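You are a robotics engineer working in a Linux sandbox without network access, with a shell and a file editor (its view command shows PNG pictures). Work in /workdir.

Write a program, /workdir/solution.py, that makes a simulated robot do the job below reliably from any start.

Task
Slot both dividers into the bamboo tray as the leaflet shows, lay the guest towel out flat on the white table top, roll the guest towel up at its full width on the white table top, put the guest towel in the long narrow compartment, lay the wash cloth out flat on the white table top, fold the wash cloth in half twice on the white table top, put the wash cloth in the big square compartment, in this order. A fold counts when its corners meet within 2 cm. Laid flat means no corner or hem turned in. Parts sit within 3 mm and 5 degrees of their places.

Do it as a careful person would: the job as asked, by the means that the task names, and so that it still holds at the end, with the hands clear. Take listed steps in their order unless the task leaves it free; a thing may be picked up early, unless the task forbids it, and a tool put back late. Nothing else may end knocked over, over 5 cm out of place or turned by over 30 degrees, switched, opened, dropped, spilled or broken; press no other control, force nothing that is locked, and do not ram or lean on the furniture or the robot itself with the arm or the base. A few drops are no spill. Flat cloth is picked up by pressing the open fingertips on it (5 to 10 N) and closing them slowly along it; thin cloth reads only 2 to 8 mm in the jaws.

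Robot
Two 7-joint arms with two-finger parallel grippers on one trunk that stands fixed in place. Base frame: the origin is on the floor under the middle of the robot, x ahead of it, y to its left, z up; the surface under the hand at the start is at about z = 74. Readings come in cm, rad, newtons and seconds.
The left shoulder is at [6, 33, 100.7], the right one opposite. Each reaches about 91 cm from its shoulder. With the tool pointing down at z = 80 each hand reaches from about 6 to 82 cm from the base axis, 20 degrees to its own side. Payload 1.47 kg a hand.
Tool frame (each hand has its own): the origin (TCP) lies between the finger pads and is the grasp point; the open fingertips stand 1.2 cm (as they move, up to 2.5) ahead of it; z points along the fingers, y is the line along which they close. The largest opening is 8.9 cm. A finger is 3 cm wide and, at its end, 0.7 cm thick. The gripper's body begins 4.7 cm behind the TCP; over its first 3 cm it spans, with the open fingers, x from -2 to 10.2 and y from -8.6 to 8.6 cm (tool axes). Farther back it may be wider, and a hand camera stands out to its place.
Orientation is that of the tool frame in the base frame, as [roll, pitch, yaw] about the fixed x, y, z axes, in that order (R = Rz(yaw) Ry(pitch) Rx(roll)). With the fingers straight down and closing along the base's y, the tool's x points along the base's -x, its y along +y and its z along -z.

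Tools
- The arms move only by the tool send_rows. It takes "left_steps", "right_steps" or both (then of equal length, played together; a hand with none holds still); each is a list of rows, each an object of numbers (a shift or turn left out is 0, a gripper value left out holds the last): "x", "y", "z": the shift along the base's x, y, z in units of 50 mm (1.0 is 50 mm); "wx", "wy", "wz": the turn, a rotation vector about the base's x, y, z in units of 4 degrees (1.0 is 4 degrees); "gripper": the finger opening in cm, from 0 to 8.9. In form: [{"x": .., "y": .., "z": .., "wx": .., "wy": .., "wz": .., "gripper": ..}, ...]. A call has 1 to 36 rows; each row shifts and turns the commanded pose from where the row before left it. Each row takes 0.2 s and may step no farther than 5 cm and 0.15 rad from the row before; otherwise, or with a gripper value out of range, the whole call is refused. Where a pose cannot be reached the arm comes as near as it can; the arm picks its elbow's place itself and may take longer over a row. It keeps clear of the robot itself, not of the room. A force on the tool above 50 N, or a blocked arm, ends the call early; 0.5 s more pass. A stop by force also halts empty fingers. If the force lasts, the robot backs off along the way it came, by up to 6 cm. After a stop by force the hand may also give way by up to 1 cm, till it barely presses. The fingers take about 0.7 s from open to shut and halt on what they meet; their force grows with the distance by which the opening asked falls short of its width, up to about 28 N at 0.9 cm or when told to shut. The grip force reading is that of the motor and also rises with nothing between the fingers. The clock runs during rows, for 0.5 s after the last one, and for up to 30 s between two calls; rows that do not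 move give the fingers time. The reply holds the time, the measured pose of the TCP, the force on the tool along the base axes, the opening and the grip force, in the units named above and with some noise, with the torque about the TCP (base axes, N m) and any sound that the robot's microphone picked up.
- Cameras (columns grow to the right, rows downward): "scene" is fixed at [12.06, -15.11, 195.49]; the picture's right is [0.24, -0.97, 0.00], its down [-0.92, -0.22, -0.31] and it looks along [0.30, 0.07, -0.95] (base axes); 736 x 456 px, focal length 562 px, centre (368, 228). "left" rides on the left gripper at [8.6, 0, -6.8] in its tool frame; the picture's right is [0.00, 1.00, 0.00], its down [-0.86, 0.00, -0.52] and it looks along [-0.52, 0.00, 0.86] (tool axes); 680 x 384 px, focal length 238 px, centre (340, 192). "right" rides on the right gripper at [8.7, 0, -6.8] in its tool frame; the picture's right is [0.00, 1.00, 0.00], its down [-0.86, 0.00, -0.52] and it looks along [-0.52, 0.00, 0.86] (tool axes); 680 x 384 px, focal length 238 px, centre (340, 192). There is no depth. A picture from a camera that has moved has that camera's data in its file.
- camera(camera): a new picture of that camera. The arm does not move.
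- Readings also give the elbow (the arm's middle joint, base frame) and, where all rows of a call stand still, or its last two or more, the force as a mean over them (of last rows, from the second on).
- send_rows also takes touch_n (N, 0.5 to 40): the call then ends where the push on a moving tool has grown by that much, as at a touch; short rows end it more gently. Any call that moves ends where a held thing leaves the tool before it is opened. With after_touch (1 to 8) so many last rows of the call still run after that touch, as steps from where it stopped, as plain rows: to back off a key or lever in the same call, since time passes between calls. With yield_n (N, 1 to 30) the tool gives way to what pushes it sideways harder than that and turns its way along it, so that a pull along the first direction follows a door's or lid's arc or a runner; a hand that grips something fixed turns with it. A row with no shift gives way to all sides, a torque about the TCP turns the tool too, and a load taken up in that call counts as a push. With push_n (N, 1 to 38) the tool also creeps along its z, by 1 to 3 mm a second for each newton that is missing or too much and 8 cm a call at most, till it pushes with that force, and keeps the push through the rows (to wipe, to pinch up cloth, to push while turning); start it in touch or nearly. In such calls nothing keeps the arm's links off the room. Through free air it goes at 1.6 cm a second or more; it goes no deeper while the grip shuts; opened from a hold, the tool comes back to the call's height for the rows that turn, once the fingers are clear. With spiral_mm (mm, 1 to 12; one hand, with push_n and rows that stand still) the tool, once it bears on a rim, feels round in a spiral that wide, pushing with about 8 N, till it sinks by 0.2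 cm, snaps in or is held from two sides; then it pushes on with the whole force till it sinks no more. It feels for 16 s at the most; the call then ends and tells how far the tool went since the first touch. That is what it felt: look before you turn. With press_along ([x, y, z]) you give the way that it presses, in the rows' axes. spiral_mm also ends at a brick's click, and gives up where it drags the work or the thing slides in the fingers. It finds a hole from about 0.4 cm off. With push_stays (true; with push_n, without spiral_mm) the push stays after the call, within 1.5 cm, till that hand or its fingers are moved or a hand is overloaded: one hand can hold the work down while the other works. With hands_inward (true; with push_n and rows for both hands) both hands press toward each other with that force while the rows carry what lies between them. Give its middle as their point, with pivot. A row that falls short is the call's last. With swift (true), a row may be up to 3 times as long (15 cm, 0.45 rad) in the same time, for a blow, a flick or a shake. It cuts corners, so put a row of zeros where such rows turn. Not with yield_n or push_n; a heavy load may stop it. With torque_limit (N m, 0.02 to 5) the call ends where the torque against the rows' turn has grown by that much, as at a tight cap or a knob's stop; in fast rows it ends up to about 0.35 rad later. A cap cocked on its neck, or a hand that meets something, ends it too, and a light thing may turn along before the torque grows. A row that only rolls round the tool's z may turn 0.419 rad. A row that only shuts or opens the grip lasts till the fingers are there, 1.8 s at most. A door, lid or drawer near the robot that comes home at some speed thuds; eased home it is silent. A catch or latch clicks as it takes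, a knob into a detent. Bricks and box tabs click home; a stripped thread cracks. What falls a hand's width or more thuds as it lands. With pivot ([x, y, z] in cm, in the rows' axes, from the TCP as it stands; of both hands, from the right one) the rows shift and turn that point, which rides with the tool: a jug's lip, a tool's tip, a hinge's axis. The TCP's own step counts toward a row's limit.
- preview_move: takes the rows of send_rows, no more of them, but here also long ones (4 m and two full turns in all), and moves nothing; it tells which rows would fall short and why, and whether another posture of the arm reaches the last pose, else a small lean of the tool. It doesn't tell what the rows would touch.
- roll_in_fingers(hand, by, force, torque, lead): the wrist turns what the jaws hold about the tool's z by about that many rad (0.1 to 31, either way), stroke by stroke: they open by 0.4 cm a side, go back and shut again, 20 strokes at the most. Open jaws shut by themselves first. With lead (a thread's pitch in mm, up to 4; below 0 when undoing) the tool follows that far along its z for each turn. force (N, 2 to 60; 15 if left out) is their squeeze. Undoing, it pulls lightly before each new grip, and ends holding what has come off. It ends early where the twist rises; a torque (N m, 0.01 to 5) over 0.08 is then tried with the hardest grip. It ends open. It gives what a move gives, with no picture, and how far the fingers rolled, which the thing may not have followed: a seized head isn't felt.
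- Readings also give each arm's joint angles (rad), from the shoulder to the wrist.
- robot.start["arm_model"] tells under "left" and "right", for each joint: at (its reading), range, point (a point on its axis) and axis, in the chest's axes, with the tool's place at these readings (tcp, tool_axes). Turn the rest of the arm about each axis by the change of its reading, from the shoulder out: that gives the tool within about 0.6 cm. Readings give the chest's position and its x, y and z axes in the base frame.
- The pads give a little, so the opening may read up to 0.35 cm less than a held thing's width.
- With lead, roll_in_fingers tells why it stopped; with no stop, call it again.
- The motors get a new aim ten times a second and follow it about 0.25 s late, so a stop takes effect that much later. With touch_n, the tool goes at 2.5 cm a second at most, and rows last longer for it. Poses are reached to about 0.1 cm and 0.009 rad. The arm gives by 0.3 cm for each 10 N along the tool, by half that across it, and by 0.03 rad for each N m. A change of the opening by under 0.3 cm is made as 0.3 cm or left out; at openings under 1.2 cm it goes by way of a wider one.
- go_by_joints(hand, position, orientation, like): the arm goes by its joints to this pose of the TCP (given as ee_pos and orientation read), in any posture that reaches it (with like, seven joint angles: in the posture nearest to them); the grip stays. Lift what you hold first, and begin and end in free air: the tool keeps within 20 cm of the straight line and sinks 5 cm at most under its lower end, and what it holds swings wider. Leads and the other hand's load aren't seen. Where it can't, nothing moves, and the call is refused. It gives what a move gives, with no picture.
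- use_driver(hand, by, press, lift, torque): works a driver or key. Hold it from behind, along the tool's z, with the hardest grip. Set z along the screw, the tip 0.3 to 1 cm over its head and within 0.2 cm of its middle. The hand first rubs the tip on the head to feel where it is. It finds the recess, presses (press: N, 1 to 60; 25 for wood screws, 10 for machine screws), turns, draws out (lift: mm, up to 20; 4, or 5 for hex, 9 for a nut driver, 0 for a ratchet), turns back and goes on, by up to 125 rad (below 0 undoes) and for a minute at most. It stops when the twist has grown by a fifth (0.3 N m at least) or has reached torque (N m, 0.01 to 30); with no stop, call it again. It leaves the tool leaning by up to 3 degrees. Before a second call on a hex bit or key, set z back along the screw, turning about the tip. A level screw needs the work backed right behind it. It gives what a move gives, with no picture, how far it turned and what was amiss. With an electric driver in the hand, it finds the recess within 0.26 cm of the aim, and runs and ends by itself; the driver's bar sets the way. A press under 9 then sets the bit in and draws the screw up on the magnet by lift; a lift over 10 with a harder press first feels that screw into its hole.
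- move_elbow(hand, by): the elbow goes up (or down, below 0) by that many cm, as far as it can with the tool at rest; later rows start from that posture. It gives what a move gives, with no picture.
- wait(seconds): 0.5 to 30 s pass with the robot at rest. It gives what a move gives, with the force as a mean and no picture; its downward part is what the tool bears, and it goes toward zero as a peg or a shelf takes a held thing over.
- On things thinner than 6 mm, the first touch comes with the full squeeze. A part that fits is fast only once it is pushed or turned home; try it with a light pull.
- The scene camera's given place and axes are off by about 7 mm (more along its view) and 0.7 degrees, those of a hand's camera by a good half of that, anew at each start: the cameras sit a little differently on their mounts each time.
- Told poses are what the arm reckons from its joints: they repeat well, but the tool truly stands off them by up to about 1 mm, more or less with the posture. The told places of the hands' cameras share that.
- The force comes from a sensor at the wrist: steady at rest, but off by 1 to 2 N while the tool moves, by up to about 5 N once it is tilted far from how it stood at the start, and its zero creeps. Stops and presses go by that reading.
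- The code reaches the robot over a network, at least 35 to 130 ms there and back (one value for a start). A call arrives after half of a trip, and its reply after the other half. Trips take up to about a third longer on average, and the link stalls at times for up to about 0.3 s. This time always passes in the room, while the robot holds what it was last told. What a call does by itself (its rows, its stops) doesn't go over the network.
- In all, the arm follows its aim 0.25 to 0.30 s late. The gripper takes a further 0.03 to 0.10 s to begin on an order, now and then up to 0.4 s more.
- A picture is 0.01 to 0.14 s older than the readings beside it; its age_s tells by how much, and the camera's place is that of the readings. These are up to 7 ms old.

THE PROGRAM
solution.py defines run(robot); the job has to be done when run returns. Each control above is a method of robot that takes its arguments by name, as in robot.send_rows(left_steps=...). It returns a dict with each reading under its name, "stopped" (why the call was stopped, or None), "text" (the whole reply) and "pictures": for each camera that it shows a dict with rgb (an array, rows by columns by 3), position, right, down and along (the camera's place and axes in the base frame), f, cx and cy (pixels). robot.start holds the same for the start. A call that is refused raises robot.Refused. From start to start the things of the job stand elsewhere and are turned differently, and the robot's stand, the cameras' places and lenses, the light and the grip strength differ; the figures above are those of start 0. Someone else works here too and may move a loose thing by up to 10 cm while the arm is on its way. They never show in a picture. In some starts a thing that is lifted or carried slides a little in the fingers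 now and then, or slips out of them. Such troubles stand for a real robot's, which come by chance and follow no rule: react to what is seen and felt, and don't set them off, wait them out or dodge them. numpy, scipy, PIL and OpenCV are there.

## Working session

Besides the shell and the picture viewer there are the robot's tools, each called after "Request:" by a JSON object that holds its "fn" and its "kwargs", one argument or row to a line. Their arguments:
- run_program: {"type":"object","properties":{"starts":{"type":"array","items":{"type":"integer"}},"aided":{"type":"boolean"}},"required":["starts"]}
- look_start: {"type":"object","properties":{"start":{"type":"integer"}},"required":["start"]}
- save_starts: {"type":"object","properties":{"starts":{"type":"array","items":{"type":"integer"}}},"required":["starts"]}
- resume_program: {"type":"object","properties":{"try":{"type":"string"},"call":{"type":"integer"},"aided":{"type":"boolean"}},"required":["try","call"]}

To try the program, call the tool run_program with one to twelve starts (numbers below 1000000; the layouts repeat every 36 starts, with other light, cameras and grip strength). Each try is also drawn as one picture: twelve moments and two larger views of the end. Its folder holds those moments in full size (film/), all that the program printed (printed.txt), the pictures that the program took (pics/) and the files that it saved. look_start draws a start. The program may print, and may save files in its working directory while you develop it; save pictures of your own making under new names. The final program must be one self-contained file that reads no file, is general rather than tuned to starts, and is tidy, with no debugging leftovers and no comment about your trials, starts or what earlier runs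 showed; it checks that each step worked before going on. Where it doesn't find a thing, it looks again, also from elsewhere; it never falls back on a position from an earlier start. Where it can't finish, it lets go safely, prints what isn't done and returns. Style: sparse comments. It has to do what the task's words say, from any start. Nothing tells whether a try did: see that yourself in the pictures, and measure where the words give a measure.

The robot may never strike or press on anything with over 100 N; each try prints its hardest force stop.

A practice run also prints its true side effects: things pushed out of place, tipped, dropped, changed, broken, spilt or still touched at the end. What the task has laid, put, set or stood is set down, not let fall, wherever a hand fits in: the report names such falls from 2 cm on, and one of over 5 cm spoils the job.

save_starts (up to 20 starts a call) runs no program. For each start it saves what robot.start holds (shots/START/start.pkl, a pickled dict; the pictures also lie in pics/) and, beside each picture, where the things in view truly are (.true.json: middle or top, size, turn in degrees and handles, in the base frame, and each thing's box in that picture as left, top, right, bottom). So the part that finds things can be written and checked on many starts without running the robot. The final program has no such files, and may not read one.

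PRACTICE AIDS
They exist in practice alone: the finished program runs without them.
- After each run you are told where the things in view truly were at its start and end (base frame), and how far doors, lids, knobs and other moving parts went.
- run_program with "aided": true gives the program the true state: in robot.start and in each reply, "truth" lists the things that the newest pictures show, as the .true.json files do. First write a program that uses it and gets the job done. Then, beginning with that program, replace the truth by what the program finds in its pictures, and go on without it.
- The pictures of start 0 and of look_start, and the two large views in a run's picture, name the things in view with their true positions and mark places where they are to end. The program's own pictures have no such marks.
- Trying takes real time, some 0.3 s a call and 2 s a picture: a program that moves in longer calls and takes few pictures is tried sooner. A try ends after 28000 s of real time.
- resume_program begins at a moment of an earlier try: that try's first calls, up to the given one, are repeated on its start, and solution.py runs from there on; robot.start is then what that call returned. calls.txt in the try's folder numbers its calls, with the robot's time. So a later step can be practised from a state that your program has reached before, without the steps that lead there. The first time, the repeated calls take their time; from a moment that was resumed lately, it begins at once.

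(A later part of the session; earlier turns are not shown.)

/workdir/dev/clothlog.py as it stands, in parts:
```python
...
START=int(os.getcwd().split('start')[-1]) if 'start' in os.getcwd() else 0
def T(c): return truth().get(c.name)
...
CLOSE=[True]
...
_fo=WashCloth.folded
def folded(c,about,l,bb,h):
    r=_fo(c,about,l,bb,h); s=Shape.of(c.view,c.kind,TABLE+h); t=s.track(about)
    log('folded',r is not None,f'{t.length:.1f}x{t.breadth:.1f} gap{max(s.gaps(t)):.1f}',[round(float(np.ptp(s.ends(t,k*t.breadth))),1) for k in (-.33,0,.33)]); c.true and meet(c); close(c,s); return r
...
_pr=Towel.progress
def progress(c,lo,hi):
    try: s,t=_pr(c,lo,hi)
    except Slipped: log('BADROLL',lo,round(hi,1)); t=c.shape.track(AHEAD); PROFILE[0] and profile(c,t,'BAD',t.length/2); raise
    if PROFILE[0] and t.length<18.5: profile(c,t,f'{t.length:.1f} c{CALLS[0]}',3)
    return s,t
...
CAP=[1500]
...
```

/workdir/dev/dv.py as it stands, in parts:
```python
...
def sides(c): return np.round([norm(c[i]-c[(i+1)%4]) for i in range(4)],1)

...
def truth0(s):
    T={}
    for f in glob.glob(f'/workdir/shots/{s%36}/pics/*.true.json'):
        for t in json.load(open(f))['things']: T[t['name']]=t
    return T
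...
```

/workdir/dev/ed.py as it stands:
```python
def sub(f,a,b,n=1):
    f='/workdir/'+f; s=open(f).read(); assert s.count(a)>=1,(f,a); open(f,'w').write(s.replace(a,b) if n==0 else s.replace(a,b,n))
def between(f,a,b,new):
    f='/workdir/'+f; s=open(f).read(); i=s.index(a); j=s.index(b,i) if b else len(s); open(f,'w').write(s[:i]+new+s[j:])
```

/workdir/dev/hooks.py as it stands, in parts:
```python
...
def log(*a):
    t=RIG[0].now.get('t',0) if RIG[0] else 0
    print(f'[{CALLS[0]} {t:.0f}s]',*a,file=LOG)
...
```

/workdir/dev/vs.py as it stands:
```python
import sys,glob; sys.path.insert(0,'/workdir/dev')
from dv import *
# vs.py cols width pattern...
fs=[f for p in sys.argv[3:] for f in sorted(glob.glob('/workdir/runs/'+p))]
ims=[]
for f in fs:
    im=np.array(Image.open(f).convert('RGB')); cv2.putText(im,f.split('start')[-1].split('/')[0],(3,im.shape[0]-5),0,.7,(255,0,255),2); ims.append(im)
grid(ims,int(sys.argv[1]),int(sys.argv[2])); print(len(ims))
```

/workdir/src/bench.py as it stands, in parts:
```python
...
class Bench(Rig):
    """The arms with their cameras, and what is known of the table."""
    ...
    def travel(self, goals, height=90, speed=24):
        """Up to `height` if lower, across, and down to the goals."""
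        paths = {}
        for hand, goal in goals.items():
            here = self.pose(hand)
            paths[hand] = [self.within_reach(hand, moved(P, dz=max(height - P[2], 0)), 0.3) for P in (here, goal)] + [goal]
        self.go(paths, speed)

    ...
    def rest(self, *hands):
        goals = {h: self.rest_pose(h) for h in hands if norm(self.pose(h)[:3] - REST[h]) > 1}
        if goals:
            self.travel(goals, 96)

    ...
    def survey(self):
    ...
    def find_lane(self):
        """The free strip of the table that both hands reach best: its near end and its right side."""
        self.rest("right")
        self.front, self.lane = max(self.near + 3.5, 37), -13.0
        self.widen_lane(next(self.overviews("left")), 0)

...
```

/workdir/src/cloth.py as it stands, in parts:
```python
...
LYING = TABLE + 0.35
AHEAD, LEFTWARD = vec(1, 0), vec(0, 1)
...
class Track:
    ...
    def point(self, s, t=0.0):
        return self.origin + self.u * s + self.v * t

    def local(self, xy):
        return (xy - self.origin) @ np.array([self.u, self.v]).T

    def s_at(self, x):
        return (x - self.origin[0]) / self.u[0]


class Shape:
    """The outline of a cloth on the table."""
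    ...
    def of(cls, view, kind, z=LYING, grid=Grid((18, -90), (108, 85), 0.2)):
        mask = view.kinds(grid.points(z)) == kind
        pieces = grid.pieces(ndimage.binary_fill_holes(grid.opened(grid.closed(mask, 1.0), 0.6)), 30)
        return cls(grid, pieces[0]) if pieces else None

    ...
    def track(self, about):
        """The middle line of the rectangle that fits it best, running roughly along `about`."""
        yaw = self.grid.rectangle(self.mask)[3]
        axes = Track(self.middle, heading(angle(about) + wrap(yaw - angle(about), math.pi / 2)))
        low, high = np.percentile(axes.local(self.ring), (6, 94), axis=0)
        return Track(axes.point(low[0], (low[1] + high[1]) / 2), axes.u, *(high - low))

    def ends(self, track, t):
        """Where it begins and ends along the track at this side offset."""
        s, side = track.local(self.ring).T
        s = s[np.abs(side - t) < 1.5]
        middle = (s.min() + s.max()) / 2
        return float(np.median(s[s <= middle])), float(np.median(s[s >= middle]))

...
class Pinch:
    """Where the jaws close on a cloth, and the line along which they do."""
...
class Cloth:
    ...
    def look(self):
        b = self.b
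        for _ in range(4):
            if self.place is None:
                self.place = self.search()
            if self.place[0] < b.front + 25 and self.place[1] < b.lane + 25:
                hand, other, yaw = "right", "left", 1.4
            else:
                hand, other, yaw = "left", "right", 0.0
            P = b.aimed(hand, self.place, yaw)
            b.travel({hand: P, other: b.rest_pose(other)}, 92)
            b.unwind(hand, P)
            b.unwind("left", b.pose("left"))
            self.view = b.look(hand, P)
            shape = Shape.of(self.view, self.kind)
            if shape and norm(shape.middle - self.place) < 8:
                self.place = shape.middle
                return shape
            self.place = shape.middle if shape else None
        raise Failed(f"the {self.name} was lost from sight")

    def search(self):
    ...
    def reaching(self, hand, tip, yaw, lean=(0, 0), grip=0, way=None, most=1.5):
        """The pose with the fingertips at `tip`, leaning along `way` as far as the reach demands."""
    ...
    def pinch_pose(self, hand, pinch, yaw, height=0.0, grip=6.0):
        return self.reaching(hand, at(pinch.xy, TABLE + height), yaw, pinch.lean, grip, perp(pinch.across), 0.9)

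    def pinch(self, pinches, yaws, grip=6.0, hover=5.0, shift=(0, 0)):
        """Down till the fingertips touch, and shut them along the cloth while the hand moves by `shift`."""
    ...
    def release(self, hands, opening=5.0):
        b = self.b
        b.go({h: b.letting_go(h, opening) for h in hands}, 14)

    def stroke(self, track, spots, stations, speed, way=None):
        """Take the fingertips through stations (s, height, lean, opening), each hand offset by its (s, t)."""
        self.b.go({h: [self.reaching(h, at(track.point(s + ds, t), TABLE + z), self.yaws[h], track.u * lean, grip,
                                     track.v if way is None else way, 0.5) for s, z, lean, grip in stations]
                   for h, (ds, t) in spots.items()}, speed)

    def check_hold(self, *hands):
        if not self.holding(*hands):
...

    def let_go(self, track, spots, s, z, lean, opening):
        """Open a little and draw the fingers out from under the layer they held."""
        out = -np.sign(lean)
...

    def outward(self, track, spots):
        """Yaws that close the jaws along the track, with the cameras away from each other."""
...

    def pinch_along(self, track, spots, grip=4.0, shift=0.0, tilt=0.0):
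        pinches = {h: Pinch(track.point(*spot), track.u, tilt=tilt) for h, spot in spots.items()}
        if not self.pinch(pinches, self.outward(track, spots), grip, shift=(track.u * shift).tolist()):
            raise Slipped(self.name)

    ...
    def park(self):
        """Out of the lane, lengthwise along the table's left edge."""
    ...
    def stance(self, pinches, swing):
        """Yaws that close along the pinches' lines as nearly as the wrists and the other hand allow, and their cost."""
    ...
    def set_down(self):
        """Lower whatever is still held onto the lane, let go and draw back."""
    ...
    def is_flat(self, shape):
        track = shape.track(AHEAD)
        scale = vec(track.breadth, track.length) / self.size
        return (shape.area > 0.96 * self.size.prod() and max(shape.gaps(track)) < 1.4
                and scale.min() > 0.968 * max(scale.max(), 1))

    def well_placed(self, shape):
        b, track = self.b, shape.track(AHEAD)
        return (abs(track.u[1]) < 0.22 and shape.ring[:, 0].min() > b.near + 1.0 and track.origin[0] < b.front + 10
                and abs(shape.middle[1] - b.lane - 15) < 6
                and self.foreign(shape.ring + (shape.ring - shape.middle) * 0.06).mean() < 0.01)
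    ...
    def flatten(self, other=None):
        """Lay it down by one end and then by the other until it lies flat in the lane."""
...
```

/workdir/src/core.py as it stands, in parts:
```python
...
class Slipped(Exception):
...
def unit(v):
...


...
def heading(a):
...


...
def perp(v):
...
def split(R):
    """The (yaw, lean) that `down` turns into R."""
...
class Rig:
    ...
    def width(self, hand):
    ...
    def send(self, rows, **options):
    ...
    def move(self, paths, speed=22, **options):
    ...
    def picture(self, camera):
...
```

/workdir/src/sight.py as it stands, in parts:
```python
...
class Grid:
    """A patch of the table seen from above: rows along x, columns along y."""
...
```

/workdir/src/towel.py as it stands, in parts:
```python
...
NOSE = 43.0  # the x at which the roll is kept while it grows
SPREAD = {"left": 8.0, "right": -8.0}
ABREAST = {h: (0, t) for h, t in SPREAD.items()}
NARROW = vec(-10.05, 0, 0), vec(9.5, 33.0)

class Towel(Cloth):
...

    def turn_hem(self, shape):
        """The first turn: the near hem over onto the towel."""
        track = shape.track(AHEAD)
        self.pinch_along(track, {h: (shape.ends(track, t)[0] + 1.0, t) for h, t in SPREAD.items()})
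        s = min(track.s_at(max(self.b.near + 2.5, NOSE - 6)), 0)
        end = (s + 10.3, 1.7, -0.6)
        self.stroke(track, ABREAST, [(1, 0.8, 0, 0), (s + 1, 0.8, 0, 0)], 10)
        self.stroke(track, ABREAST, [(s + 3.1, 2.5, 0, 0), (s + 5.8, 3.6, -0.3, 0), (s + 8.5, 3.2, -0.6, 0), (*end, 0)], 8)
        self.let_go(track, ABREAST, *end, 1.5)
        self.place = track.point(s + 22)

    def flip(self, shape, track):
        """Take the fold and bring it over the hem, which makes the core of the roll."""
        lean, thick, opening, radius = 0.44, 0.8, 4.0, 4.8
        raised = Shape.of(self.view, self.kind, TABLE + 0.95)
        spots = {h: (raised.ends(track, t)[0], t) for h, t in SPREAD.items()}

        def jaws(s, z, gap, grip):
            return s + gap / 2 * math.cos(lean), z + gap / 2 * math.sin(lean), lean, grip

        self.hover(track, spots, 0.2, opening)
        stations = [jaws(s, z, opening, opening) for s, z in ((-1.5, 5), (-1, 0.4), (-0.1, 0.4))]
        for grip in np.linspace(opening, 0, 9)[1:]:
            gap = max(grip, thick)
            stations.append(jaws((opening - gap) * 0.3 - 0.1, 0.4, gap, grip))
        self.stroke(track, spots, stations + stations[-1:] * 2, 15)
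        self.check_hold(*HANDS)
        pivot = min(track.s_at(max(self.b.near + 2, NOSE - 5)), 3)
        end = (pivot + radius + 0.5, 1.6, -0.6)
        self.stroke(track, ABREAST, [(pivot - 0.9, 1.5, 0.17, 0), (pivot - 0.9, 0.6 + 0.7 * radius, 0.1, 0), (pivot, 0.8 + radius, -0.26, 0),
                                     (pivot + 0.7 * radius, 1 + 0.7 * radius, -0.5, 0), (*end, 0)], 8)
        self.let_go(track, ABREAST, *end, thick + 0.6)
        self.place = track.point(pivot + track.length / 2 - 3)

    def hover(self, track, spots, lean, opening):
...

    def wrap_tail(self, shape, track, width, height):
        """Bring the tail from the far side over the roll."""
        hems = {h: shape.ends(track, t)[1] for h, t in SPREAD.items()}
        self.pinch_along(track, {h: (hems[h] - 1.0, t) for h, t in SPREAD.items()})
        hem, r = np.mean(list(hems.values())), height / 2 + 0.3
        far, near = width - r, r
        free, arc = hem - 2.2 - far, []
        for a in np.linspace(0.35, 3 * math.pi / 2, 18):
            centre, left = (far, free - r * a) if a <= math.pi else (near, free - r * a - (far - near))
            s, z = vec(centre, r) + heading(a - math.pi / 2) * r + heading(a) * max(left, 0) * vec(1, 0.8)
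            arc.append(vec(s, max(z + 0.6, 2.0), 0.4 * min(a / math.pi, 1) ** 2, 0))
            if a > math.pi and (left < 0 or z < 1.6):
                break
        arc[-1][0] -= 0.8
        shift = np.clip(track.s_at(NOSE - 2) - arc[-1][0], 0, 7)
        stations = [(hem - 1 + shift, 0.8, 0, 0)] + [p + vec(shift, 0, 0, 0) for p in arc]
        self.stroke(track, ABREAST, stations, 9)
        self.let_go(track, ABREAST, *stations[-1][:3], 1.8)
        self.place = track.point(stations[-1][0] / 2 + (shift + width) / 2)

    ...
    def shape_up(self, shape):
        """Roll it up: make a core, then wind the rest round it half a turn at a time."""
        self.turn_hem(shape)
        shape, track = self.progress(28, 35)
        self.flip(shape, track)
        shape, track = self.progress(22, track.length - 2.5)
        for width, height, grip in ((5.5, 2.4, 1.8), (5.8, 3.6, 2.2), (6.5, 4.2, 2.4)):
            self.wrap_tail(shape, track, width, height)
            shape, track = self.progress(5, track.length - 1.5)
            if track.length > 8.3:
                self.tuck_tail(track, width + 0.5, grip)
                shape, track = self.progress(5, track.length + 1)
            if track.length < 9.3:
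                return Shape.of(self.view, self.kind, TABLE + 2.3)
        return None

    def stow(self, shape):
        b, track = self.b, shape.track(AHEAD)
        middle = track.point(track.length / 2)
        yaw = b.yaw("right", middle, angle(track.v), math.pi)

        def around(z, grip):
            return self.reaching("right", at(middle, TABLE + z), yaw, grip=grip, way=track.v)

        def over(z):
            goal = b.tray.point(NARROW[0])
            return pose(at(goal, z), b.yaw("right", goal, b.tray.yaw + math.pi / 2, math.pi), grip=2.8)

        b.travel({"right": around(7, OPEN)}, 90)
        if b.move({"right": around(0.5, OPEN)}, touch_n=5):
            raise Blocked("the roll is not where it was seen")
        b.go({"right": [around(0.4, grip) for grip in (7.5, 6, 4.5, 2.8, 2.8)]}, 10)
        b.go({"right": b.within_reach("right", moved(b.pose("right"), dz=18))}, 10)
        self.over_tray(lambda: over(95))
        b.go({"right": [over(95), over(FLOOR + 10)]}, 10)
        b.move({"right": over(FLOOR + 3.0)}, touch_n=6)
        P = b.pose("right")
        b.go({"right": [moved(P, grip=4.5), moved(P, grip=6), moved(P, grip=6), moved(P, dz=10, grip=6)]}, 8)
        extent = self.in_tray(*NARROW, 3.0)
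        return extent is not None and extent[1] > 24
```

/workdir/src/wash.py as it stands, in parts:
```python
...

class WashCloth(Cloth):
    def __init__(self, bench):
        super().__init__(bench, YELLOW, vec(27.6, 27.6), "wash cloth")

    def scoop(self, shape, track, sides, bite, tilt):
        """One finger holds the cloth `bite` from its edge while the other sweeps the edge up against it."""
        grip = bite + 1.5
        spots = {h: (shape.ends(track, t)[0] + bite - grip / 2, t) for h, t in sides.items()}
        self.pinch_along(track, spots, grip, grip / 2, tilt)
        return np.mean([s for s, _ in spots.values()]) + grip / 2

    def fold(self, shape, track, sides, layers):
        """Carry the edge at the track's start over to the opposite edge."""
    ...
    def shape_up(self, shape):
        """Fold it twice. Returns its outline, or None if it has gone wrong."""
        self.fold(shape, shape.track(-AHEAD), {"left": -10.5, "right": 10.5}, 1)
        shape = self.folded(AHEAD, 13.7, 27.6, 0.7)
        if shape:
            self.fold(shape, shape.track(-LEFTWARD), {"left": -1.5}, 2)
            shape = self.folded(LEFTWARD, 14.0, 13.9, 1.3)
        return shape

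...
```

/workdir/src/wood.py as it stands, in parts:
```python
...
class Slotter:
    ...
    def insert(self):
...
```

```bash
cd /workdir; ls runs/055_start7 | head -20; sed -n 146,153p runs/055_start7/calls.txt | cut -c1-600; sed -n 481,484p runs/055_start15/calls.txt | cut -c1-600; grep -rh "out of reach" runs/0[0-3]*/printed.txt runs/0[0-3]*/log.txt 2>/dev/null | cut -c1-300 | sort | uniq | head -8; du -sh runs; df -h /workdir | tail -1
```

```text
calls.txt
film
film.png
log.txt
pics
printed.txt
solution.py
v01.pkl
v01w.png
v02.pkl
v02w.png
v03.pkl
v03g.png
v04.pkl
v04g.png
v05.pkl
v05g.png
v06.pkl
v06g.png
v07.pkl
146 218.9 s send_rows
147 219.7 s send_rows
148 219.8 s camera
149 224.6 s send_rows
150 225.9 s send_rows
151 231.3 s send_rows
152 232.1 s send_rows
153 234.1 s send_rows
481 917.6 s send_rows
482 919.7 s send_rows
483 920.5 s send_rows
484 921.2 s send_rows
STOP 178.4 right hand out of reach, approached as far as the arm can
STOP 186.7 left hand out of reach, approached as far as the arm can
STOP 195.4 right hand out of reach, approached as far as the arm can
STOP 196.9 right hand out of reach, approached as far as the arm can
STOP 215.0 right hand out of reach, approached as far as the arm can
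STOP 223.1 right hand out of reach, approached as far as the arm can
STOP 223.6 left hand out of reach, approached as far as the arm can
STOP 225.0 left hand out of reach, approached as far as the arm can
2.5G	runs
/dev/vda        252G  4.1G   78G   5% /
```

```bash
cd /workdir; python3 - <<'E'
import sys; sys.path[:0]=['src','dev']
from dv import *
import json,glob
for s in range(36):
    t=truth0(s); tb=t['white table top']['top']
    ks=[k for k in t if 'rack' in k or 'stand' in k or 'leaf' in k]
    print(s,'near',round(tb[0]-35.2),'left',round(tb[1]+70.3),'tray',np.round(t['bamboo tray']['centre'][:2]),round(t['bamboo tray']['yaw']),[(k[:8],np.round(t[k].get('centre',t[k].get('top'))[:2]).tolist(),round(t[k].get('yaw',0))) for k in ks])
print(t.keys()); print(t['guest towel']); print({k:t[k] for k in ks})
E
```

```text
0 near 29 left 65 tray [ 51. -47.] 173 [('divider ', [60.0, -7.0], -108), ('leaflet', [85.0, -45.0], -91)]
1 near 39 left 55 tray [ 58. -49.] -2 [('divider ', [70.0, -11.0], -68)]
2 near 29 left 55 tray [ 52. -59.] -5 [('divider ', [58.0, -15.0], -101)]
3 near 34 left 65 tray [ 53. -47.] 176 [('divider ', [76.0, -8.0], -72), ('leaflet', [90.0, -47.0], -94)]
4 near 34 left 55 tray [ 55. -59.] -75 [('divider ', [65.0, -12.0], -80)]
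5 near 24 left 60 tray [ 44. -43.] 87 [('divider ', [59.0, -9.0], -98)]
6 near 34 left 60 tray [ 54. -48.] -177 [('divider ', [68.0, -11.0], -68)]
7 near 34 left 55 tray [ 54. -57.] 7 []
8 near 29 left 65 tray [ 48. -43.] 4 [('divider ', [57.0, -4.0], -115)]
9 near 39 left 60 tray [ 59. -56.] -92 [('divider ', [72.0, -20.0], -103)]
10 near 29 left 65 tray [ 54. -50.] -93 [('divider ', [65.0, -13.0], -85)]
11 near 39 left 65 tray [ 61. -52.] 94 [('divider ', [68.0, -12.0], -79)]
12 near 29 left 65 tray [ 50. -47.] 5 [('divider ', [60.0, -11.0], -74)]
13 near 24 left 55 tray [ 45. -60.] 160 [('divider ', [53.0, -19.0], -93)]
14 near 24 left 60 tray [ 46. -47.] -172 [('divider ', [65.0, -13.0], -91), ('leaflet', [79.0, -51.0], -92)]
15 near 29 left 75 tray [ 50. -35.] -9 [('divider ', [73.0, -1.0], -80)]
16 near 24 left 55 tray [ 42. -54.] 0 [('divider ', [52.0, -17.0], -101)]
17 near 24 left 70 tray [ 46. -38.] -6 [('divider ', [60.0, -4.0], -76)]
18 near 39 left 65 tray [ 61. -45.] -6 [('divider ', [71.0, -10.0], -76)]
19 near 24 left 55 tray [ 46. -53.] -4 []
20 near 24 left 60 tray [ 46. -47.] -90 [('divider ', [58.0, -9.0], -100)]
21 near 24 left 60 tray [ 47. -48.] 91 [('divider ', [57.0, -9.0], -108)]
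22 near 29 left 55 tray [ 51. -51.] 3 [('divider ', [64.0, -20.0], -112)]
23 near 29 left 70 tray [ 53. -50.] -82 [('divider ', [59.0, -5.0], -77)]
24 near 24 left 65 tray [ 46. -50.] -103 [('divider ', [64.0, -7.0], -80)]
25 near 29 left 60 tray [ 52. -50.] 7 [('divider ', [64.0, -16.0], -67)]
26 near 34 left 70 tray [ 59. -42.] -6 [('divider ', [70.0, -1.0], -114)]
27 near 29 left 65 tray [ 51. -39.] -87 [('divider ', [66.0, -5.0], -93)]
28 near 34 left 50 tray [ 59. -64.] -89 []
29 near 34 left 55 tray [ 53. -55.] -10 [('divider ', [63.0, -16.0], -72)]
30 near 29 left 65 tray [ 49. -39.] -3 [('divider ', [59.0, -1.0], -73), ('leaflet', [84.0, -45.0], -87)]
31 near 34 left 60 tray [ 58. -51.] 0 [('divider ', [69.0, -14.0], -75)]
32 near 29 left 65 tray [ 52. -43.] -173 [('divider ', [66.0, -7.0], -82)]
33 near 24 left 65 tray [ 43. -20.] -177 [('divider ', [65.0, -12.0], -90)]
34 near 29 left 60 tray [ 51. -55.] -178 [('divider ', [72.0, -13.0], -67)]
35 near 29 left 65 tray [ 52. -43.] -4 [('divider ', [59.0, -5.0], -81)]
dict_keys(['bamboo tray', 'long divider', 'short divider', 'guest towel', 'white table top', 'long narrow compartment', 'wash cloth', 'big square compartment', 'divider rack'])
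{'name': 'guest towel', 'centre': [41.3, 35.5, 76.2], 'corners': [[54.9, 30.4, 74.4], [39.1, 46.1, 74.7], [30.1, 32.0, 74.5], [54.4, 25.4, 74.5]], 'top_z': 79.7, 'own_corners': [[30.1, 32.0, 74.5], [43.9, 25.5, 76.9], [54.4, 25.4, 74.5], [32.9, 38.1, 78.8]], 'lies_open': 0.29, 'box': [414, 0, 613, 188]}
{'divider rack': {'name': 'divider rack', 'centre': [59.3, -5.0, 74.9], 'size': [15.1, 8.0, 1.8], 'yaw': -81.0, 'tilt': 0, 'foot_top_z': [74.0, 75.8], 'box': [172, 183, 277, 230]}}
```

```bash
cd /workdir; for s in 2 5 33 11; do echo == $s; grep -B3 -A2 SLIPPED runs/055_start$s/log.txt | cut -c1-220 | grep -v "pick_\|locate\|slot" | head -16; done; grep -B4 -A2 SLIPPED runs/056_start964/log.txt | cut -c1-220; python3 dev/vs.py 4 380 '055_start28/c*.png' '055_start1/c*.png' '055_start9/c*.png' '055_start11/c*.png'
```

```text
== 2
[415 1037s] flip -> None [0.68, 0.68]
[419 1045s] look 23 g a0.69 0.68 o[39.1 11. ] 1d 26.9x27.8 gap0.5 76.9
[423 1066s] pinch [('l', 0.44, 0.01), ('r', 0.64, 0.0)]
[424 1068s] SLIPPED stopped in row 8 (right hand): the held thing left (array([69.83, 19.77, 80.97]), 0.44) (array([70.25,  2.88, 80.75]), 0.0)
[428 1081s] set_down -> None 
[438 1095s] look 24 g a0.68 0.68 o[47.4 11.5] 1d 26.8x27.7 gap1.1 76.9
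--
[485 1247s] flip -> None [0.68, 0.64]
[489 1255s] look 28 g a0.70 0.69 o[39.  13.2] -1d 27.1x27.9 gap0.6 76.8
[493 1275s] pinch [('l', 0.44, 0.01), ('r', 0.68, 0.0)]
[494 1277s] SLIPPED stopped in row 8 (right hand): the held thing left (array([70.2 , 20.61, 81.04]), 0.44) (array([69.98,  3.74, 80.8 ]), 0.0)
[498 1292s] set_down -> None 
[508 1306s] look 29 g a0.68 0.67 o[47.4 13.5] -2d 26.7x27.9 gap1.3 76.7
== 5
[559 1390s] tuck_tail -> None 
[563 1398s] look 32 g a0.38 0.38 o[40.1 19.8] -3d 15.2x28.8 gap2.2 78.1
[572 1426s] pinch [('l', 0.57, 0.0), ('r', 0.63, 0.01)]
[573 1428s] SLIPPED stopped in row 6 (right hand): the held thing left (array([50.25, 27.47, 81.83]), 0.27) (array([49.64, 11.08, 81.61]), 0.0)
[577 1441s] set_down -> None 
[583 1450s] look 33 g a0.41 0.41 o[40.1 20.3] -5d 16.3x28.8 gap2.4 77.9
== 33
[20 34s] survey -> None 
[38 61s] SLIPPED stopped in row 3 (right hand): the held thing left (array([ 67.59, -11.09,  82.17]), 0.0)
[40 68s] finish -> None 
[62 99s] SLIPPED stopped in row 10 (right hand): the held thing lef (array([ 47.81, -19.47,  89.07]), 0.0)
[64 106s] finish -> None 
--
[485 1154s] tuck_tail -> None 
[489 1162s] look 25 g a0.25 0.25 o[40.3 18. ] -4d 10.4x28.9 gap2.1 77.7
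[498 1190s] pinch [('l', 0.75, 0.01), ('r', 0.61, 0.0)]
[499 1192s] SLIPPED stopped in row 7 (left hand): the held thing left  (array([47.18, 25.43, 78.87]), 0.0) (array([46.01,  9.44, 78.9 ]), 0.29)
[503 1205s] set_down -> None 
[507 1212s] look 26 g a0.26 0.26 o[36.5 19.1] -8d 10.5x28.4 gap1.6 77.5
== 11
[189 352s] look 6 g a1.01 1.0 o[41.1 12.3] -1d 39.6x27.8 gap0.8 74.8
[189 352s] flatten -> Shape 
[193 373s] pinch [('l', 0.59, 0.0), ('r', 0.41, 0.01)]
[194 374s] SLIPPED stopped in row 2 (left hand): the held thing left  (array([42.11, 20.24, 77.05]), 0.0) (array([41.74,  4.09, 76.95]), 0.41)
[198 387s] set_down -> None 
[204 398s] look 7 g a0.99 0.99 o[40.  12.3] -1d 39.0x27.9 gap1.2 75.0
[102 255s] lay -> None ('(23.56, True)', [0.44, 0.44])
[107 266s] look 7 g a1.01 1.0 o[36.6  3.2] -2d 39.5x27.9 gap0.7 74.6
[107 266s] flatten -> Shape 
[111 285s] pinch [('l', 0.63, 0.01), ('r', 0.63, 0.0)]
[113 288s] SLIPPED stopped in row 3 (left hand): the held thing left  (array([40.35, 11.  , 79.06]), 0.0) (array([39.67, -4.96, 79.08]), 0.32)
14
```

View /workdir/dev/a.png

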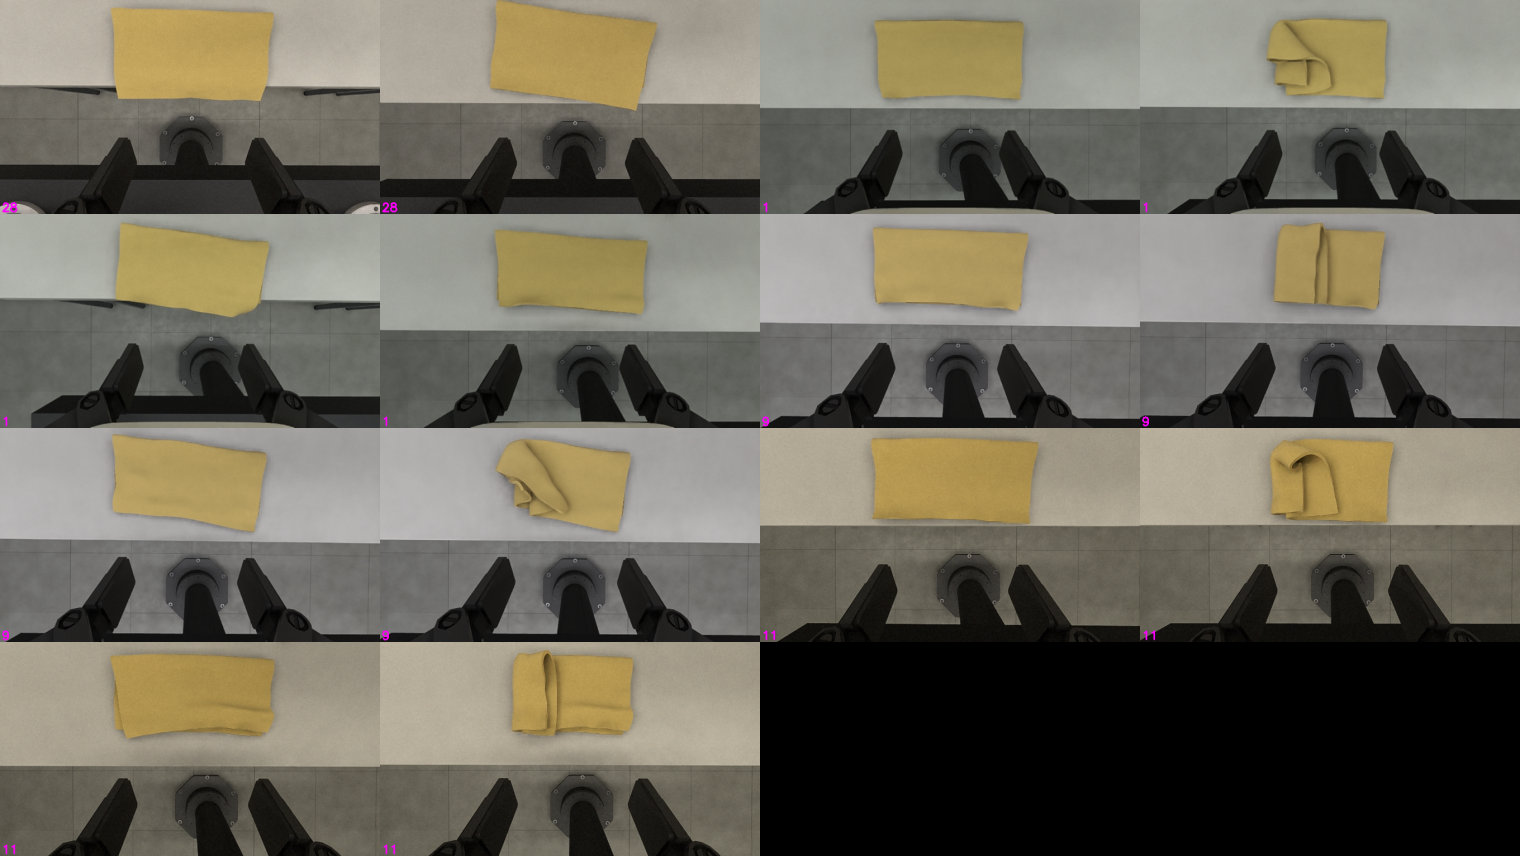

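```bash
cd /workdir; cat > dev/folds.py <<'E'
import sys,re,glob,ast,numpy as np
np.set_printoptions(precision=1,suppress=True,linewidth=200,sign=' ')
for run in sys.argv[1:]:
  for d in sorted(glob.glob(f'/workdir/runs/{run}_start*'),key=lambda d:int(d.split('start')[-1])):
    L=open(d+'/log.txt').read().split('\n'); flat=None
    for i,l in enumerate(L):
        if ' look ' in l and ' w ' in l and 'a1.0' in l or 'a0.99' in l: flat=re.search(r'o\[.*gap\S+',l)[0]
        if ' pinch ' in l: pin=re.findall(r"'\w', ([\d.]+), ([\d.]+)",l)
        if '] fold ' in l: w=l.split('] fold ')[1]
        if '] folded' in l: f=l.split('folded ')[1]
        if '] corners [' in l:
            k=np.array(ast.literal_eval(re.search(r'\[\[.*\]\]',l)[0]))
            if np.ptp(k[:,1])>22:
                out=[]
                for side in (k[k[:,1]>k[:,1].mean()],k[k[:,1]<=k[:,1].mean()]):
                    if len(side)==2: lo,hi=side[np.argsort(side[:,2])]; out.append(f'{hi-lo} x{lo[0]:.1f}')
                print(d.split('start')[-1],flat,pin,w,f[:60],'L,R',*out)
E
python3 dev/folds.py 055
```

```text
1 o[44.3 14.8] 0d 27.8x27.7 gap1.0 [('0.51', '0.1'), ('0.48', '0.62')] -> None [0.48, 0.48] True 14.7x27.7 gap1.0 [14.5, 14.0, 14.5] L,R [ 2.8  0.6  0.2] x41.1 [-3.   0.   0.5] x43.9
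1 o[42.3 15.1] 2d 27.5x27.9 gap0.8 [('0.48', '0.1'), ('0.33', '0.49')] -> None [0.45, 0.27] False 14.7x27.9 gap2.1 [14.7, 14.3, 14.3] L,R [-1.8  0.3  0.7] x40.5 [ 1.6 -2.1  2.4] x36.6
1 o[44.7 13.6] 3d 27.4x27.6 gap0.7 [('0.48', '0.09'), ('0.27', '0.86')] -> None [0.48, 0.24] True 14.0x27.9 gap0.8 [13.6, 13.5, 13.7] L,R [-1.3 -1.   1.3] x45.1 [-0.2 -0.3  0.5] x42.6
9 o[42.7  6.3] 0d 27.5x27.8 gap0.4 [('0.48', '0.09'), ('0.48', '0.11')] -> None [0.39, 0.45] True 13.9x27.8 gap0.7 [13.8, 13.5, 13.6] L,R [-0.4 -0.6  0.4] x43.2 [-1.   0.9  0.4] x42.9
9 o[44.8  7.1] -2d 27.1x27.7 gap0.7 [('0.45', '0.1'), ('0.53', '0.18')] -> None [0.36, 0.45] True 14.4x27.6 gap1.2 [14.4, 13.5, 13.6] L,R [-1.7  0.   0.4] x46.1 [-3.1  0.9  0.5] x44.0
11 o[40.5 12.5] -3d 27.8x27.7 gap0.7 [('0.48', '0.09'), ('0.44', '0.11')] -> None [0.48, 0.44] True 14.2x28.0 gap0.6 [13.9, 13.8, 13.9] L,R [-1.7 -0.4  1.5] x41.8 [-1.   0.   1.4] x40.3
11 o[45.3 11.1] 3d 27.8x27.6 gap0.7 [('0.33', '0.09'), ('0.33', '0.9')] -> None [0.3, 0.37] True 14.1x28.1 gap1.7 [13.3, 13.3, 14.0] L,R [-1.6 -2.2  0.2] x45.9 [ 0.7 -1.1  0. ] x44.7
15 o[35.7 23.8] -4d 27.7x27.6 gap0.9 [('0.48', '0.09'), ('0.48', '0.16')] -> None [0.43, 0.43] True 14.0x27.5 gap1.1 [13.5, 13.5, 13.7] L,R [-1.4 -1.6  0.4] x37.5 [ 0.9  0.2  2.3] x33.9
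15 o[36.4 24.2] 3d 27.4x27.8 gap0.8 [('0.41', '0.09'), ('0.43', '0.43')] -> None [0.36, 0.41] True 14.0x27.9 gap0.7 [13.7, 13.6, 13.4] L,R [ 0.5  0.   0.6] x35.4 [-1.8  0.   0.8] x35.4
15 o[40.1 24. ] 0d 27.9x27.6 gap0.7 [('0.32', '0.09'), ('0.43', '0.61')] -> None [0.28, 0.32] True 14.2x27.6 gap0.8 [14.1, 14.2, 13.6] L,R [ 0.2 -1.   0.8] x40.6 [-1.5 -0.4  0. ] x41.9
28 o[35.5  1. ] -2d 27.7x27.8 gap0.6 [('0.52', '0.1'), ('0.52', '0.09')] -> None [0.52, 0.49] False 15.6x28.0 gap0.8 [15.1, 15.1, 15.6] L,R [ 4.7  0.1  0.9] x31.7 [ 4.1  0.   1.5] x31.4
28 o[38.3  3.9] -8d 27.7x27.6 gap0.9 [('0.49', '0.1'), ('0.55', '0.1')] -> None [0.43, 0.52] False 15.9x28.1 gap0.7 [15.9, 15.4, 15.4] L,R [ 3.9 -0.9  0. ] x36.8 [ 4.4 -1.4  0.1] x32.7
30 o[35.4 25.9] -5d 27.8x27.7 gap0.9 [('0.53', '0.1'), ('0.53', '0.18')] -> None [0.53, 0.49] True 14.1x27.8 gap0.8 [13.7, 13.6, 14.0] L,R [-2.  -0.5  0.1] x37.2 [-0.3  0.3  1.3] x34.0
30 o[36.8 26.1] 0d 27.6x27.9 gap0.7 [('0.65', '0.09'), ('0.49', '0.43')] -> None [0.3, 0.46] True 13.8x27.9 gap0.4 [13.6, 13.6, 13.5] L,R [ 0.1 -0.3  0.9] x37.5 [-0.1  0.   1.5] x33.3
```

```bash
cd /workdir; cp -r src dev/src_055; python3 - <<'E'
import sys; sys.path.insert(0,'dev')
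from ed import *
between('src/cloth.py','    def stroke(self','    def check_hold','''    def stroke(self, track, spots, stations, speed, sideways=True):
        """Take the fingertips through stations (s, height, lean, opening), each hand offset by its (s, t)."""
        way, most = (track.v, 0.5) if sideways else (None, 1.0)
        self.b.go({h: [self.reaching(h, at(track.point(s + ds, t), TABLE + z), self.yaws[h], track.u * lean, grip, way, most)
                       for s, z, lean, grip in stations] for h, (ds, t) in spots.items()}, speed)

''')
between('src/cloth.py','    def pinch_along','    def slide','''    def scoop(self, shape, track, sides, bite, tilt):
        """One finger holds the cloth `bite` from its edge while the other sweeps the edge up against it."""
        grip = bite + 1.5
        spots = {h: (shape.ends(track, t)[0] + bite - grip / 2, t) for h, t in sides.items()}
        pinches = {h: Pinch(track.point(*spot), track.u, tilt=-tilt) for h, spot in spots.items()}
        if not self.pinch(pinches, self.outward(track, spots), grip, shift=(track.u * grip / 2).tolist()):
            raise Slipped(self.name)
        return np.mean([s for s, _ in spots.values()]) + grip / 2

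    def unhand(self, track, spots, s, z, lean, opening=4.0, way=((2.5, 1.5), (4, 5))):
        """Let a scooped edge fall forward: the upper finger opens, then the lower one slides out from under it."""
        def jaws(ds, dz, gap):
            return s + ds - gap / 2 * math.cos(lean), z + dz - gap / 2 * math.sin(lean), lean, gap

        rise = max(0.8 + lean * 2, 0)
        self.stroke(track, spots, [jaws(0, 0, 1.3), jaws(0, rise, opening), jaws(0, rise, opening)], 4)
        self.stroke(track, spots, [jaws(ds, dz, opening) for ds, dz in way] + [(s + 2, 9, 0, opening)], 8)

''')
E
grep -n "tilt" src/*.py | head -20; sed -n '/def scoop/,/def fold/p' dev/src_055/wash.py
```

```text
src/bench.py:10:def eye_pose(eye, yaw, tilt=0.0, grip=OPEN):
src/bench.py:11:    """The pose that has the camera at `eye`, looking down and `tilt` toward `yaw`."""
src/bench.py:12:    lean = heading(yaw) * (GAZE + tilt)
src/bench.py:169:        for x, y, tilt in ((42, 30, 0.2), (34, 45, 0.2), (55, 10, 0.2), (40, 20, -0.1)):
src/bench.py:170:            P = eye_pose(vec(x, side * y, 125), 0, tilt)
src/cloth.py:110:    def __init__(self, xy, across, corner=None, tilt=0.0):
src/cloth.py:111:        self.xy, self.across, self.corner, self.lean = xy, across, corner, across * tilt
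src/cloth.py:168:            tilt = np.asarray(lean) + way * extra
src/cloth.py:169:            poses.append(pose(tip - down(yaw, tilt)[:, 2] * tip_reach(grip), yaw, tilt, grip))
src/cloth.py:218:    def scoop(self, shape, track, sides, bite, tilt):
src/cloth.py:222:        pinches = {h: Pinch(track.point(*spot), track.u, tilt=-tilt) for h, spot in spots.items()}
src/wash.py:12:    def scoop(self, shape, track, sides, bite, tilt):
src/wash.py:16:        self.pinch_along(track, spots, grip, grip / 2, tilt)
src/wood.py:246:        def stage(z, tilt):
src/wood.py:247:            R = goal.R @ turn(vec(0, end * tilt, 0))
    def scoop(self, shape, track, sides, bite, tilt):
        """One finger holds the cloth `bite` from its edge while the other sweeps the edge up against it."""
        grip = bite + 1.5
        spots = {h: (shape.ends(track, t)[0] + bite - grip / 2, t) for h, t in sides.items()}
        self.pinch_along(track, spots, grip, grip / 2, tilt)
        return np.mean([s for s, _ in spots.values()]) + grip / 2

    def fold(self, shape, track, sides, layers):
```

```bash
cd /workdir; python3 - <<'E'
import sys; sys.path.insert(0,'dev')
from ed import *
sub('src/cloth.py','tilt=-tilt','tilt=tilt')
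between('src/wash.py','    def scoop(','    def folded','''    def fold(self, shape, track, sides, layers, draw=0.0):
        """Carry the edge at the track's start over to the opposite edge, drawing the cloth back by `draw` first."""
        b, bite, z, lean = self.b, self.BITE, 0.9 + 0.5 * layers, self.LEAN
        begin = self.scoop(shape, track, sides, bite, 0.06 + 0.04 * layers)
        spots, end = {h: (0, t) for h, t in sides.items()}, track.length - draw
        self.stroke(track, spots, [(begin, 1.5, 0, 0), (begin - draw + 0.8, 3.5, 0, 0), (begin - draw + 3.6, 7, 0, 0),
                                   (end - 14.5, 9, -0.1, 0)], 8)
        self.check_hold(*sides)
        ends = {h: shape.ends(track, t)[1] for h, t in sides.items()}
        if draw:
            b.send({h: [{}] for h in sides})
            seen = Shape.of(b.see("right"), self.kind, LYING, Grid.around(track.point(end), 24, 0.15))
            ends = {h: track.local(seen.ring)[np.abs(track.local(seen.ring)[:, 1] - t) < 1.5, 0].max() for h, t in sides.items()}
        spots = {h: (ends[h] - bite + self.EXTRA + 0.4 * layers, t) for h, t in sides.items()}
        self.stroke(track, spots, [(-6.3, 7.5, lean * 0.7, 0), (-2.1, 4.5, lean, 0), (0, z, lean, 0)], 8)
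        self.check_hold(*sides)
        self.unhand(track, spots, 0, z, lean, self.OPENING, self.WAY)
        self.place = track.point(end - 7)

''')
sub('src/wash.py','''class WashCloth(Cloth):
''','''class WashCloth(Cloth):
    BITE, LEAN, EXTRA, OPENING, WAY = 3.5, -0.5, -0.4, 4.0, ((2.5, 1.5), (4, 5))

''')
between('src/wash.py','        self.fold(shape, shape.track(-AHEAD)','        return shape\n\n    def stow','''        track = shape.track(AHEAD)
        draw = max(track.length - track.s_at(max(self.b.near + 17.5, 51)), 0.5)
        self.fold(shape, track, {"left": 10.5, "right": -10.5}, 1, draw)
        shape = self.folded(AHEAD, 13.7, 27.6, 0.7)
        if shape:
            self.b.rest("right")
            self.fold(shape, shape.track(-LEFTWARD), {"left": 1.0}, 2)
            shape = self.folded(LEFTWARD, 14.0, 13.9, 1.3)
''')
between('src/towel.py','NOSE =','NARROW','''SPREAD = {"left": 8.0, "right": -8.0}
ABREAST = {h: (0, t) for h, t in SPREAD.items()}
''')
between('src/towel.py','    def turn_hem','    def flip','''    def nearest(self, track, margin, least):
        """The s along the track that keeps `margin` from the table's edge and is at least at x = `least`."""
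        return track.s_at(max(self.b.near + margin + 14 * abs(track.u[1]), least))

    def turn_hem(self, shape):
        """The first turn: the near hem over onto the towel."""
        track = shape.track(AHEAD)
        begin = self.scoop(shape, track, SPREAD, 3.0, 0.1)
        s = min(self.nearest(track, 2.5, 37), begin - 1)
        end = (s + 10.3, 1.7, -0.6)
        self.stroke(track, ABREAST, [(begin, 0.8, 0, 0), (s + 1, 0.8, 0, 0)], 10)
        self.stroke(track, ABREAST, [(s + 3.1, 2.5, 0, 0), (s + 5.8, 3.6, -0.3, 0), (s + 8.5, 3.2, -0.6, 0), (*end, 0)], 8)
        self.let_go(track, ABREAST, *end, 1.5)
        self.place = track.point(s + 22)

''')
sub('src/towel.py','min(track.s_at(max(self.b.near + 2, NOSE - 5)), 3)','min(self.nearest(track, 2.5, 38), 3)')
between('src/towel.py','    def wrap_tail','    def progress','''    def take_tail(self, shape, track):
        """Both far corners, across their diagonals. Returns where the hands hold the tail, and how far from its hem."""
        pinches = [Pinch(track.point(shape.ends(track, 10 * side)[1] - 1.5, side * (track.breadth / 2 - 1.9)),
                         unit(track.u + track.v * side * 0.8)) for side in (1, -1)]
        yaws = self.stance(pinches, 0)[1]
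        if not self.pinch({h: Pinch(p.xy, perp(heading(yaws[h]))) for h, p in zip(HANDS, pinches)}, yaws):
            raise Slipped(self.name)
        return {h: track.local(p.xy) for h, p in zip(HANDS, pinches)}, 3.5

    def wrap_tail(self, shape, track, width, height):
        """Bring the tail from the far side over the roll."""
        long = track.length > 21
        if long:
            spots, bite = self.take_tail(shape, track)
        else:
            bite, back = 3.0, shape.track(-AHEAD)
            s = self.scoop(shape, back, {"left": -9.5, "right": 9.5}, bite, 0.1)
            spots = {h: track.local(back.point(s, t)) for h, t in (("left", -9.5), ("right", 9.5))}
        begin, spots = np.mean([s for s, _ in spots.values()]), {h: (0, t) for h, (_, t) in spots.items()}
        r = height / 2 + 0.3
        far, near = width - r, r
        free, arc = track.length - bite - far + 0.5, []
        for a in np.linspace(0.35, 3 * math.pi / 2, 18):
            centre, left = (far, free - r * a) if a <= math.pi else (near, free - r * a - (far - near))
            s, z = vec(centre, r) + heading(a - math.pi / 2) * r + heading(a) * max(left, 0) * vec(1, 0.8)
            arc.append(vec(s, max(z + 0.6, 2.0), 0.4 * min(a / math.pi, 1) ** 2 * (not long), 0))
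            if a > math.pi and (left < 0 or z < 1.6):
                break
        arc[-1][0] -= 0.5
        shift = max(self.nearest(track, 4.0, 38) - arc[-1][0], 0)
        stations = [(begin, 1.2, 0, 0), (begin + shift, 1.2, 0, 0)] + [p + vec(shift, 0, 0, 0) for p in arc]
        self.stroke(track, spots, stations, 10, sideways=not long)
        if long:
            self.release(HANDS)
        else:
            self.let_go(track, spots, *stations[-1][:3], 2.5)
        self.place = track.point(stations[-1][0] / 2 + (shift + width) / 2)

    def tuck_tail(self, track, width, grip):
        """Lift the roll and set it down on the tail, which then trails on the far side again."""
        raised = Shape.of(self.view, self.kind, TABLE + 1.8)
        spots = {h: (raised.ends(track, t)[1] - width / 2, t) for h, t in SPREAD.items()}
        middle = np.mean([s for s, _ in spots.values()])
        tail, opening, end = max(middle - width / 2, 0), min(width + 2, OPEN), self.nearest(track, 6.5, 42)
        lean = np.clip(0.2 * (4.5 - tail), -0.4, 0.4)
        self.hover(track, spots, 0, opening)
        self.stroke(track, spots, [(0, 0.8, 0, g) for g in (*np.linspace(opening, grip, 6), grip, grip)], 12)
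        self.stroke(track, ABREAST, [(middle, 3, 0, grip), (end + tail + 8, tail + 6, 0.3, grip), (end + 5, 2.2, 0.4, grip),
                                     (end + 1, 1.7, max(lean, 0), grip), (end, 1.4, lean, grip)], 10)
        self.stroke(track, ABREAST, [(end, 1.4, lean, grip + 1.5), (end, 1.5, 0.7 * lean, width), (end, 1.5, 0.7 * lean, width),
                                     (end - 2.5 * lean, 8, 0, width)], 8)
        self.place = track.point(end + max(tail - 5, 0) / 2)

''')
between('src/towel.py','        for width, height, grip in','    def stow','''        for width, height, grip in ((5.5, 2.4, 1.8), (5.8, 3.6, 2.2), (6.5, 4.2, 2.4)):
            self.wrap_tail(shape, track, width, height)
            shape, track = self.progress(5, track.length - 1.5)
            self.tuck_tail(track, width + 0.5, grip)
            shape, track = self.progress(5, track.length + 1)
            if track.length < 11.5:
                return Shape.of(self.view, self.kind, TABLE + 2.3)
        return None

''')
sub('src/cloth.py','''        return track.s_at''','''        return track.s_at''') if False else None
E
cat > dev/x_fold.py <<'E'
from clothlog import *
CLOSE[0]=False
K=[0]
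def shot(c,tag,hands):
    b=c.b; b.send({h:[{}] for h in hands})
    for h in hands[:1]:
        im=b.picture(h)['rgb'][60:330,190:490].copy(); K[0]+=1
        cv2.putText(im,f'{K[0]} {tag} {b.width(h):.2f}',(4,16),0,.55,(0,0,255),2); Image.fromarray(im).save(f'h{K[0]:02d}.png')
def spy():
    _st=Cloth.stroke
    def stroke(c,track,spots,st,*a,**k):
        _st(c,track,spots,st,*a,**k)
        if c.kind==YELLOW and SPY[0]: shot(c,f'z{st[-1][1]:.1f}',list(spots))
    Cloth.stroke=stroke
SPY=[False]
def errors(c,order,tag):
    t=T(c)
    if not t: return log('ERR unseen')
    k=np.array(t['own_corners']); nl,nr,fl,fr=k[order]
    if tag==1: log('ERR1',(nl-fl),(nr-fr))
    else: log('ERR2','nl',nl-fr,'nr',nr-fr,'fl',fl-fr,'max',round(distance.pdist(k[:,:2]).max(),1))
def order_of(c):
    k=np.array(T(c)['own_corners']); i=np.argsort(k[:,0]); n=sorted(i[:2],key=lambda j:-k[j,1]); f=sorted(i[2:],key=lambda j:-k[j,1]); return n+f
def one(c,sh,second=True):
    b=c.b; o=order_of(c); track=sh.track(AHEAD)
    draw=max(track.length-track.s_at(max(b.near+17.5,51)),.5)
    c.fold(sh,track,{"left":10.5,"right":-10.5},1,draw)
    c.folded(AHEAD,13.7,27.6,.7); errors(c,o,1); sh=Shape.of(c.view,c.kind,TABLE+.7)
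    if second:
        b.rest('right'); c.fold(sh,sh.track(-LEFTWARD),{"left":1.0},2)
        c.folded(LEFTWARD,14,13.9,1.3); errors(c,o,2); sh=Shape.of(c.view,c.kind,TABLE+1.3)
    return sh
def peel(c,xy,yaw,grip,push,z=12):
    b=c.b; p=Pinch(xy,perp(heading(yaw))); h='left'; b.rest('right')
    b.travel({h:c.pinch_pose(h,p,yaw,5,grip)},90); b.move({h:c.pinch_pose(h,p,yaw,-.5,grip)},touch_n=min(push,3)*.7)
    b.send({h:[{"gripper":grip}]*2+[{"gripper":float(g)} for g in np.linspace(grip,0,7)[1:]]+[{}]},push_n=push)
    w=b.width(h); b.go({h:c.reaching(h,at(xy,TABLE+4),yaw)},8); shot(c,f'peel g{grip} p{push}',[h]); log('PEEL',grip,push,w,b.width(h))
    b.go({h:c.reaching(h,at(xy,TABLE+26),yaw)},14); c.set_down()
def experiment(robot,variant,peels):
    b=Bench(robot); t=Towel(b); c=WashCloth(b)
    for k,v in variant.items(): setattr(c,k,v)
    log('VARIANT',variant); spy()
    b.survey(); b.find_lane(); t.park()
    for n in range(5):
        sh=c.flatten(t); SPY[0]=n==0
        try:
            sh=one(c,sh); SPY[0]=False
            if b.now['t']>480: log('stowed',c.stow(sh)); return
            peel(c,sh.middle+vec(3,-3),0.3,*peels[n%len(peels)])
        except (Slipped,Blocked) as e: log('EXC',str(e)[:60]); c.set_down()
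E
cat > dev/x_roll.py <<'E'
from clothlog import *
def experiment(robot):
    b=Bench(robot); c=Towel(b); w=WashCloth(b)
    b.survey(); b.find_lane(); w.park()
    for n in range(3):
        sh=c.flatten(w)
        try:
            sh=c.shape_up(sh)
            if sh: c.stow(sh); return
        except (Slipped,Blocked) as e: log('EXC',str(e)[:60]); c.set_down()
E
cat > solution.py <<'E'
import sys; sys.path[:0]=['/workdir/dev']
import clothlog
from clothlog import START,CAP,log,Failed
CAP[0]=620
V={28:dict(),1:dict(LEAN=-.25),30:dict(LEAN=0.0),15:dict(BITE=2.5),11:dict(WAY=((1.5,2.2),(3,5))),9:dict(OPENING=5.0,LEAN=-.6)}
def run(robot):
    try:
        if START in V:
            import x_fold; x_fold.experiment(robot,V[START],[[(3,2),(4,1.2)],[(2.5,4),(5,2)]][START%2])
        else:
            import x_roll; x_roll.experiment(robot)
    except Failed as e: log('FAILED',e)
E
sed -i "s/if PROFILE\[0\] and t.length<18.5/if PROFILE[0] and t.length<24/" dev/clothlog.py; python3 -c "
import sys; sys.path[:0]=['src']
import main"; grep -n "NOSE\|pinch_along" src/*.py dev/clothlog.py
```

```text
(no output)
```

```bash
cd /workdir; python3 - <<'E'
s=open('solution.py').read()
s=s.replace("def run(robot):\n","def run(robot):\n    import time; log('WALL',time.strftime('%H:%M:%S'))\n    if START==454: return\n")
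open('solution.py','w').write(s)
E
```

```text
(no output)
```

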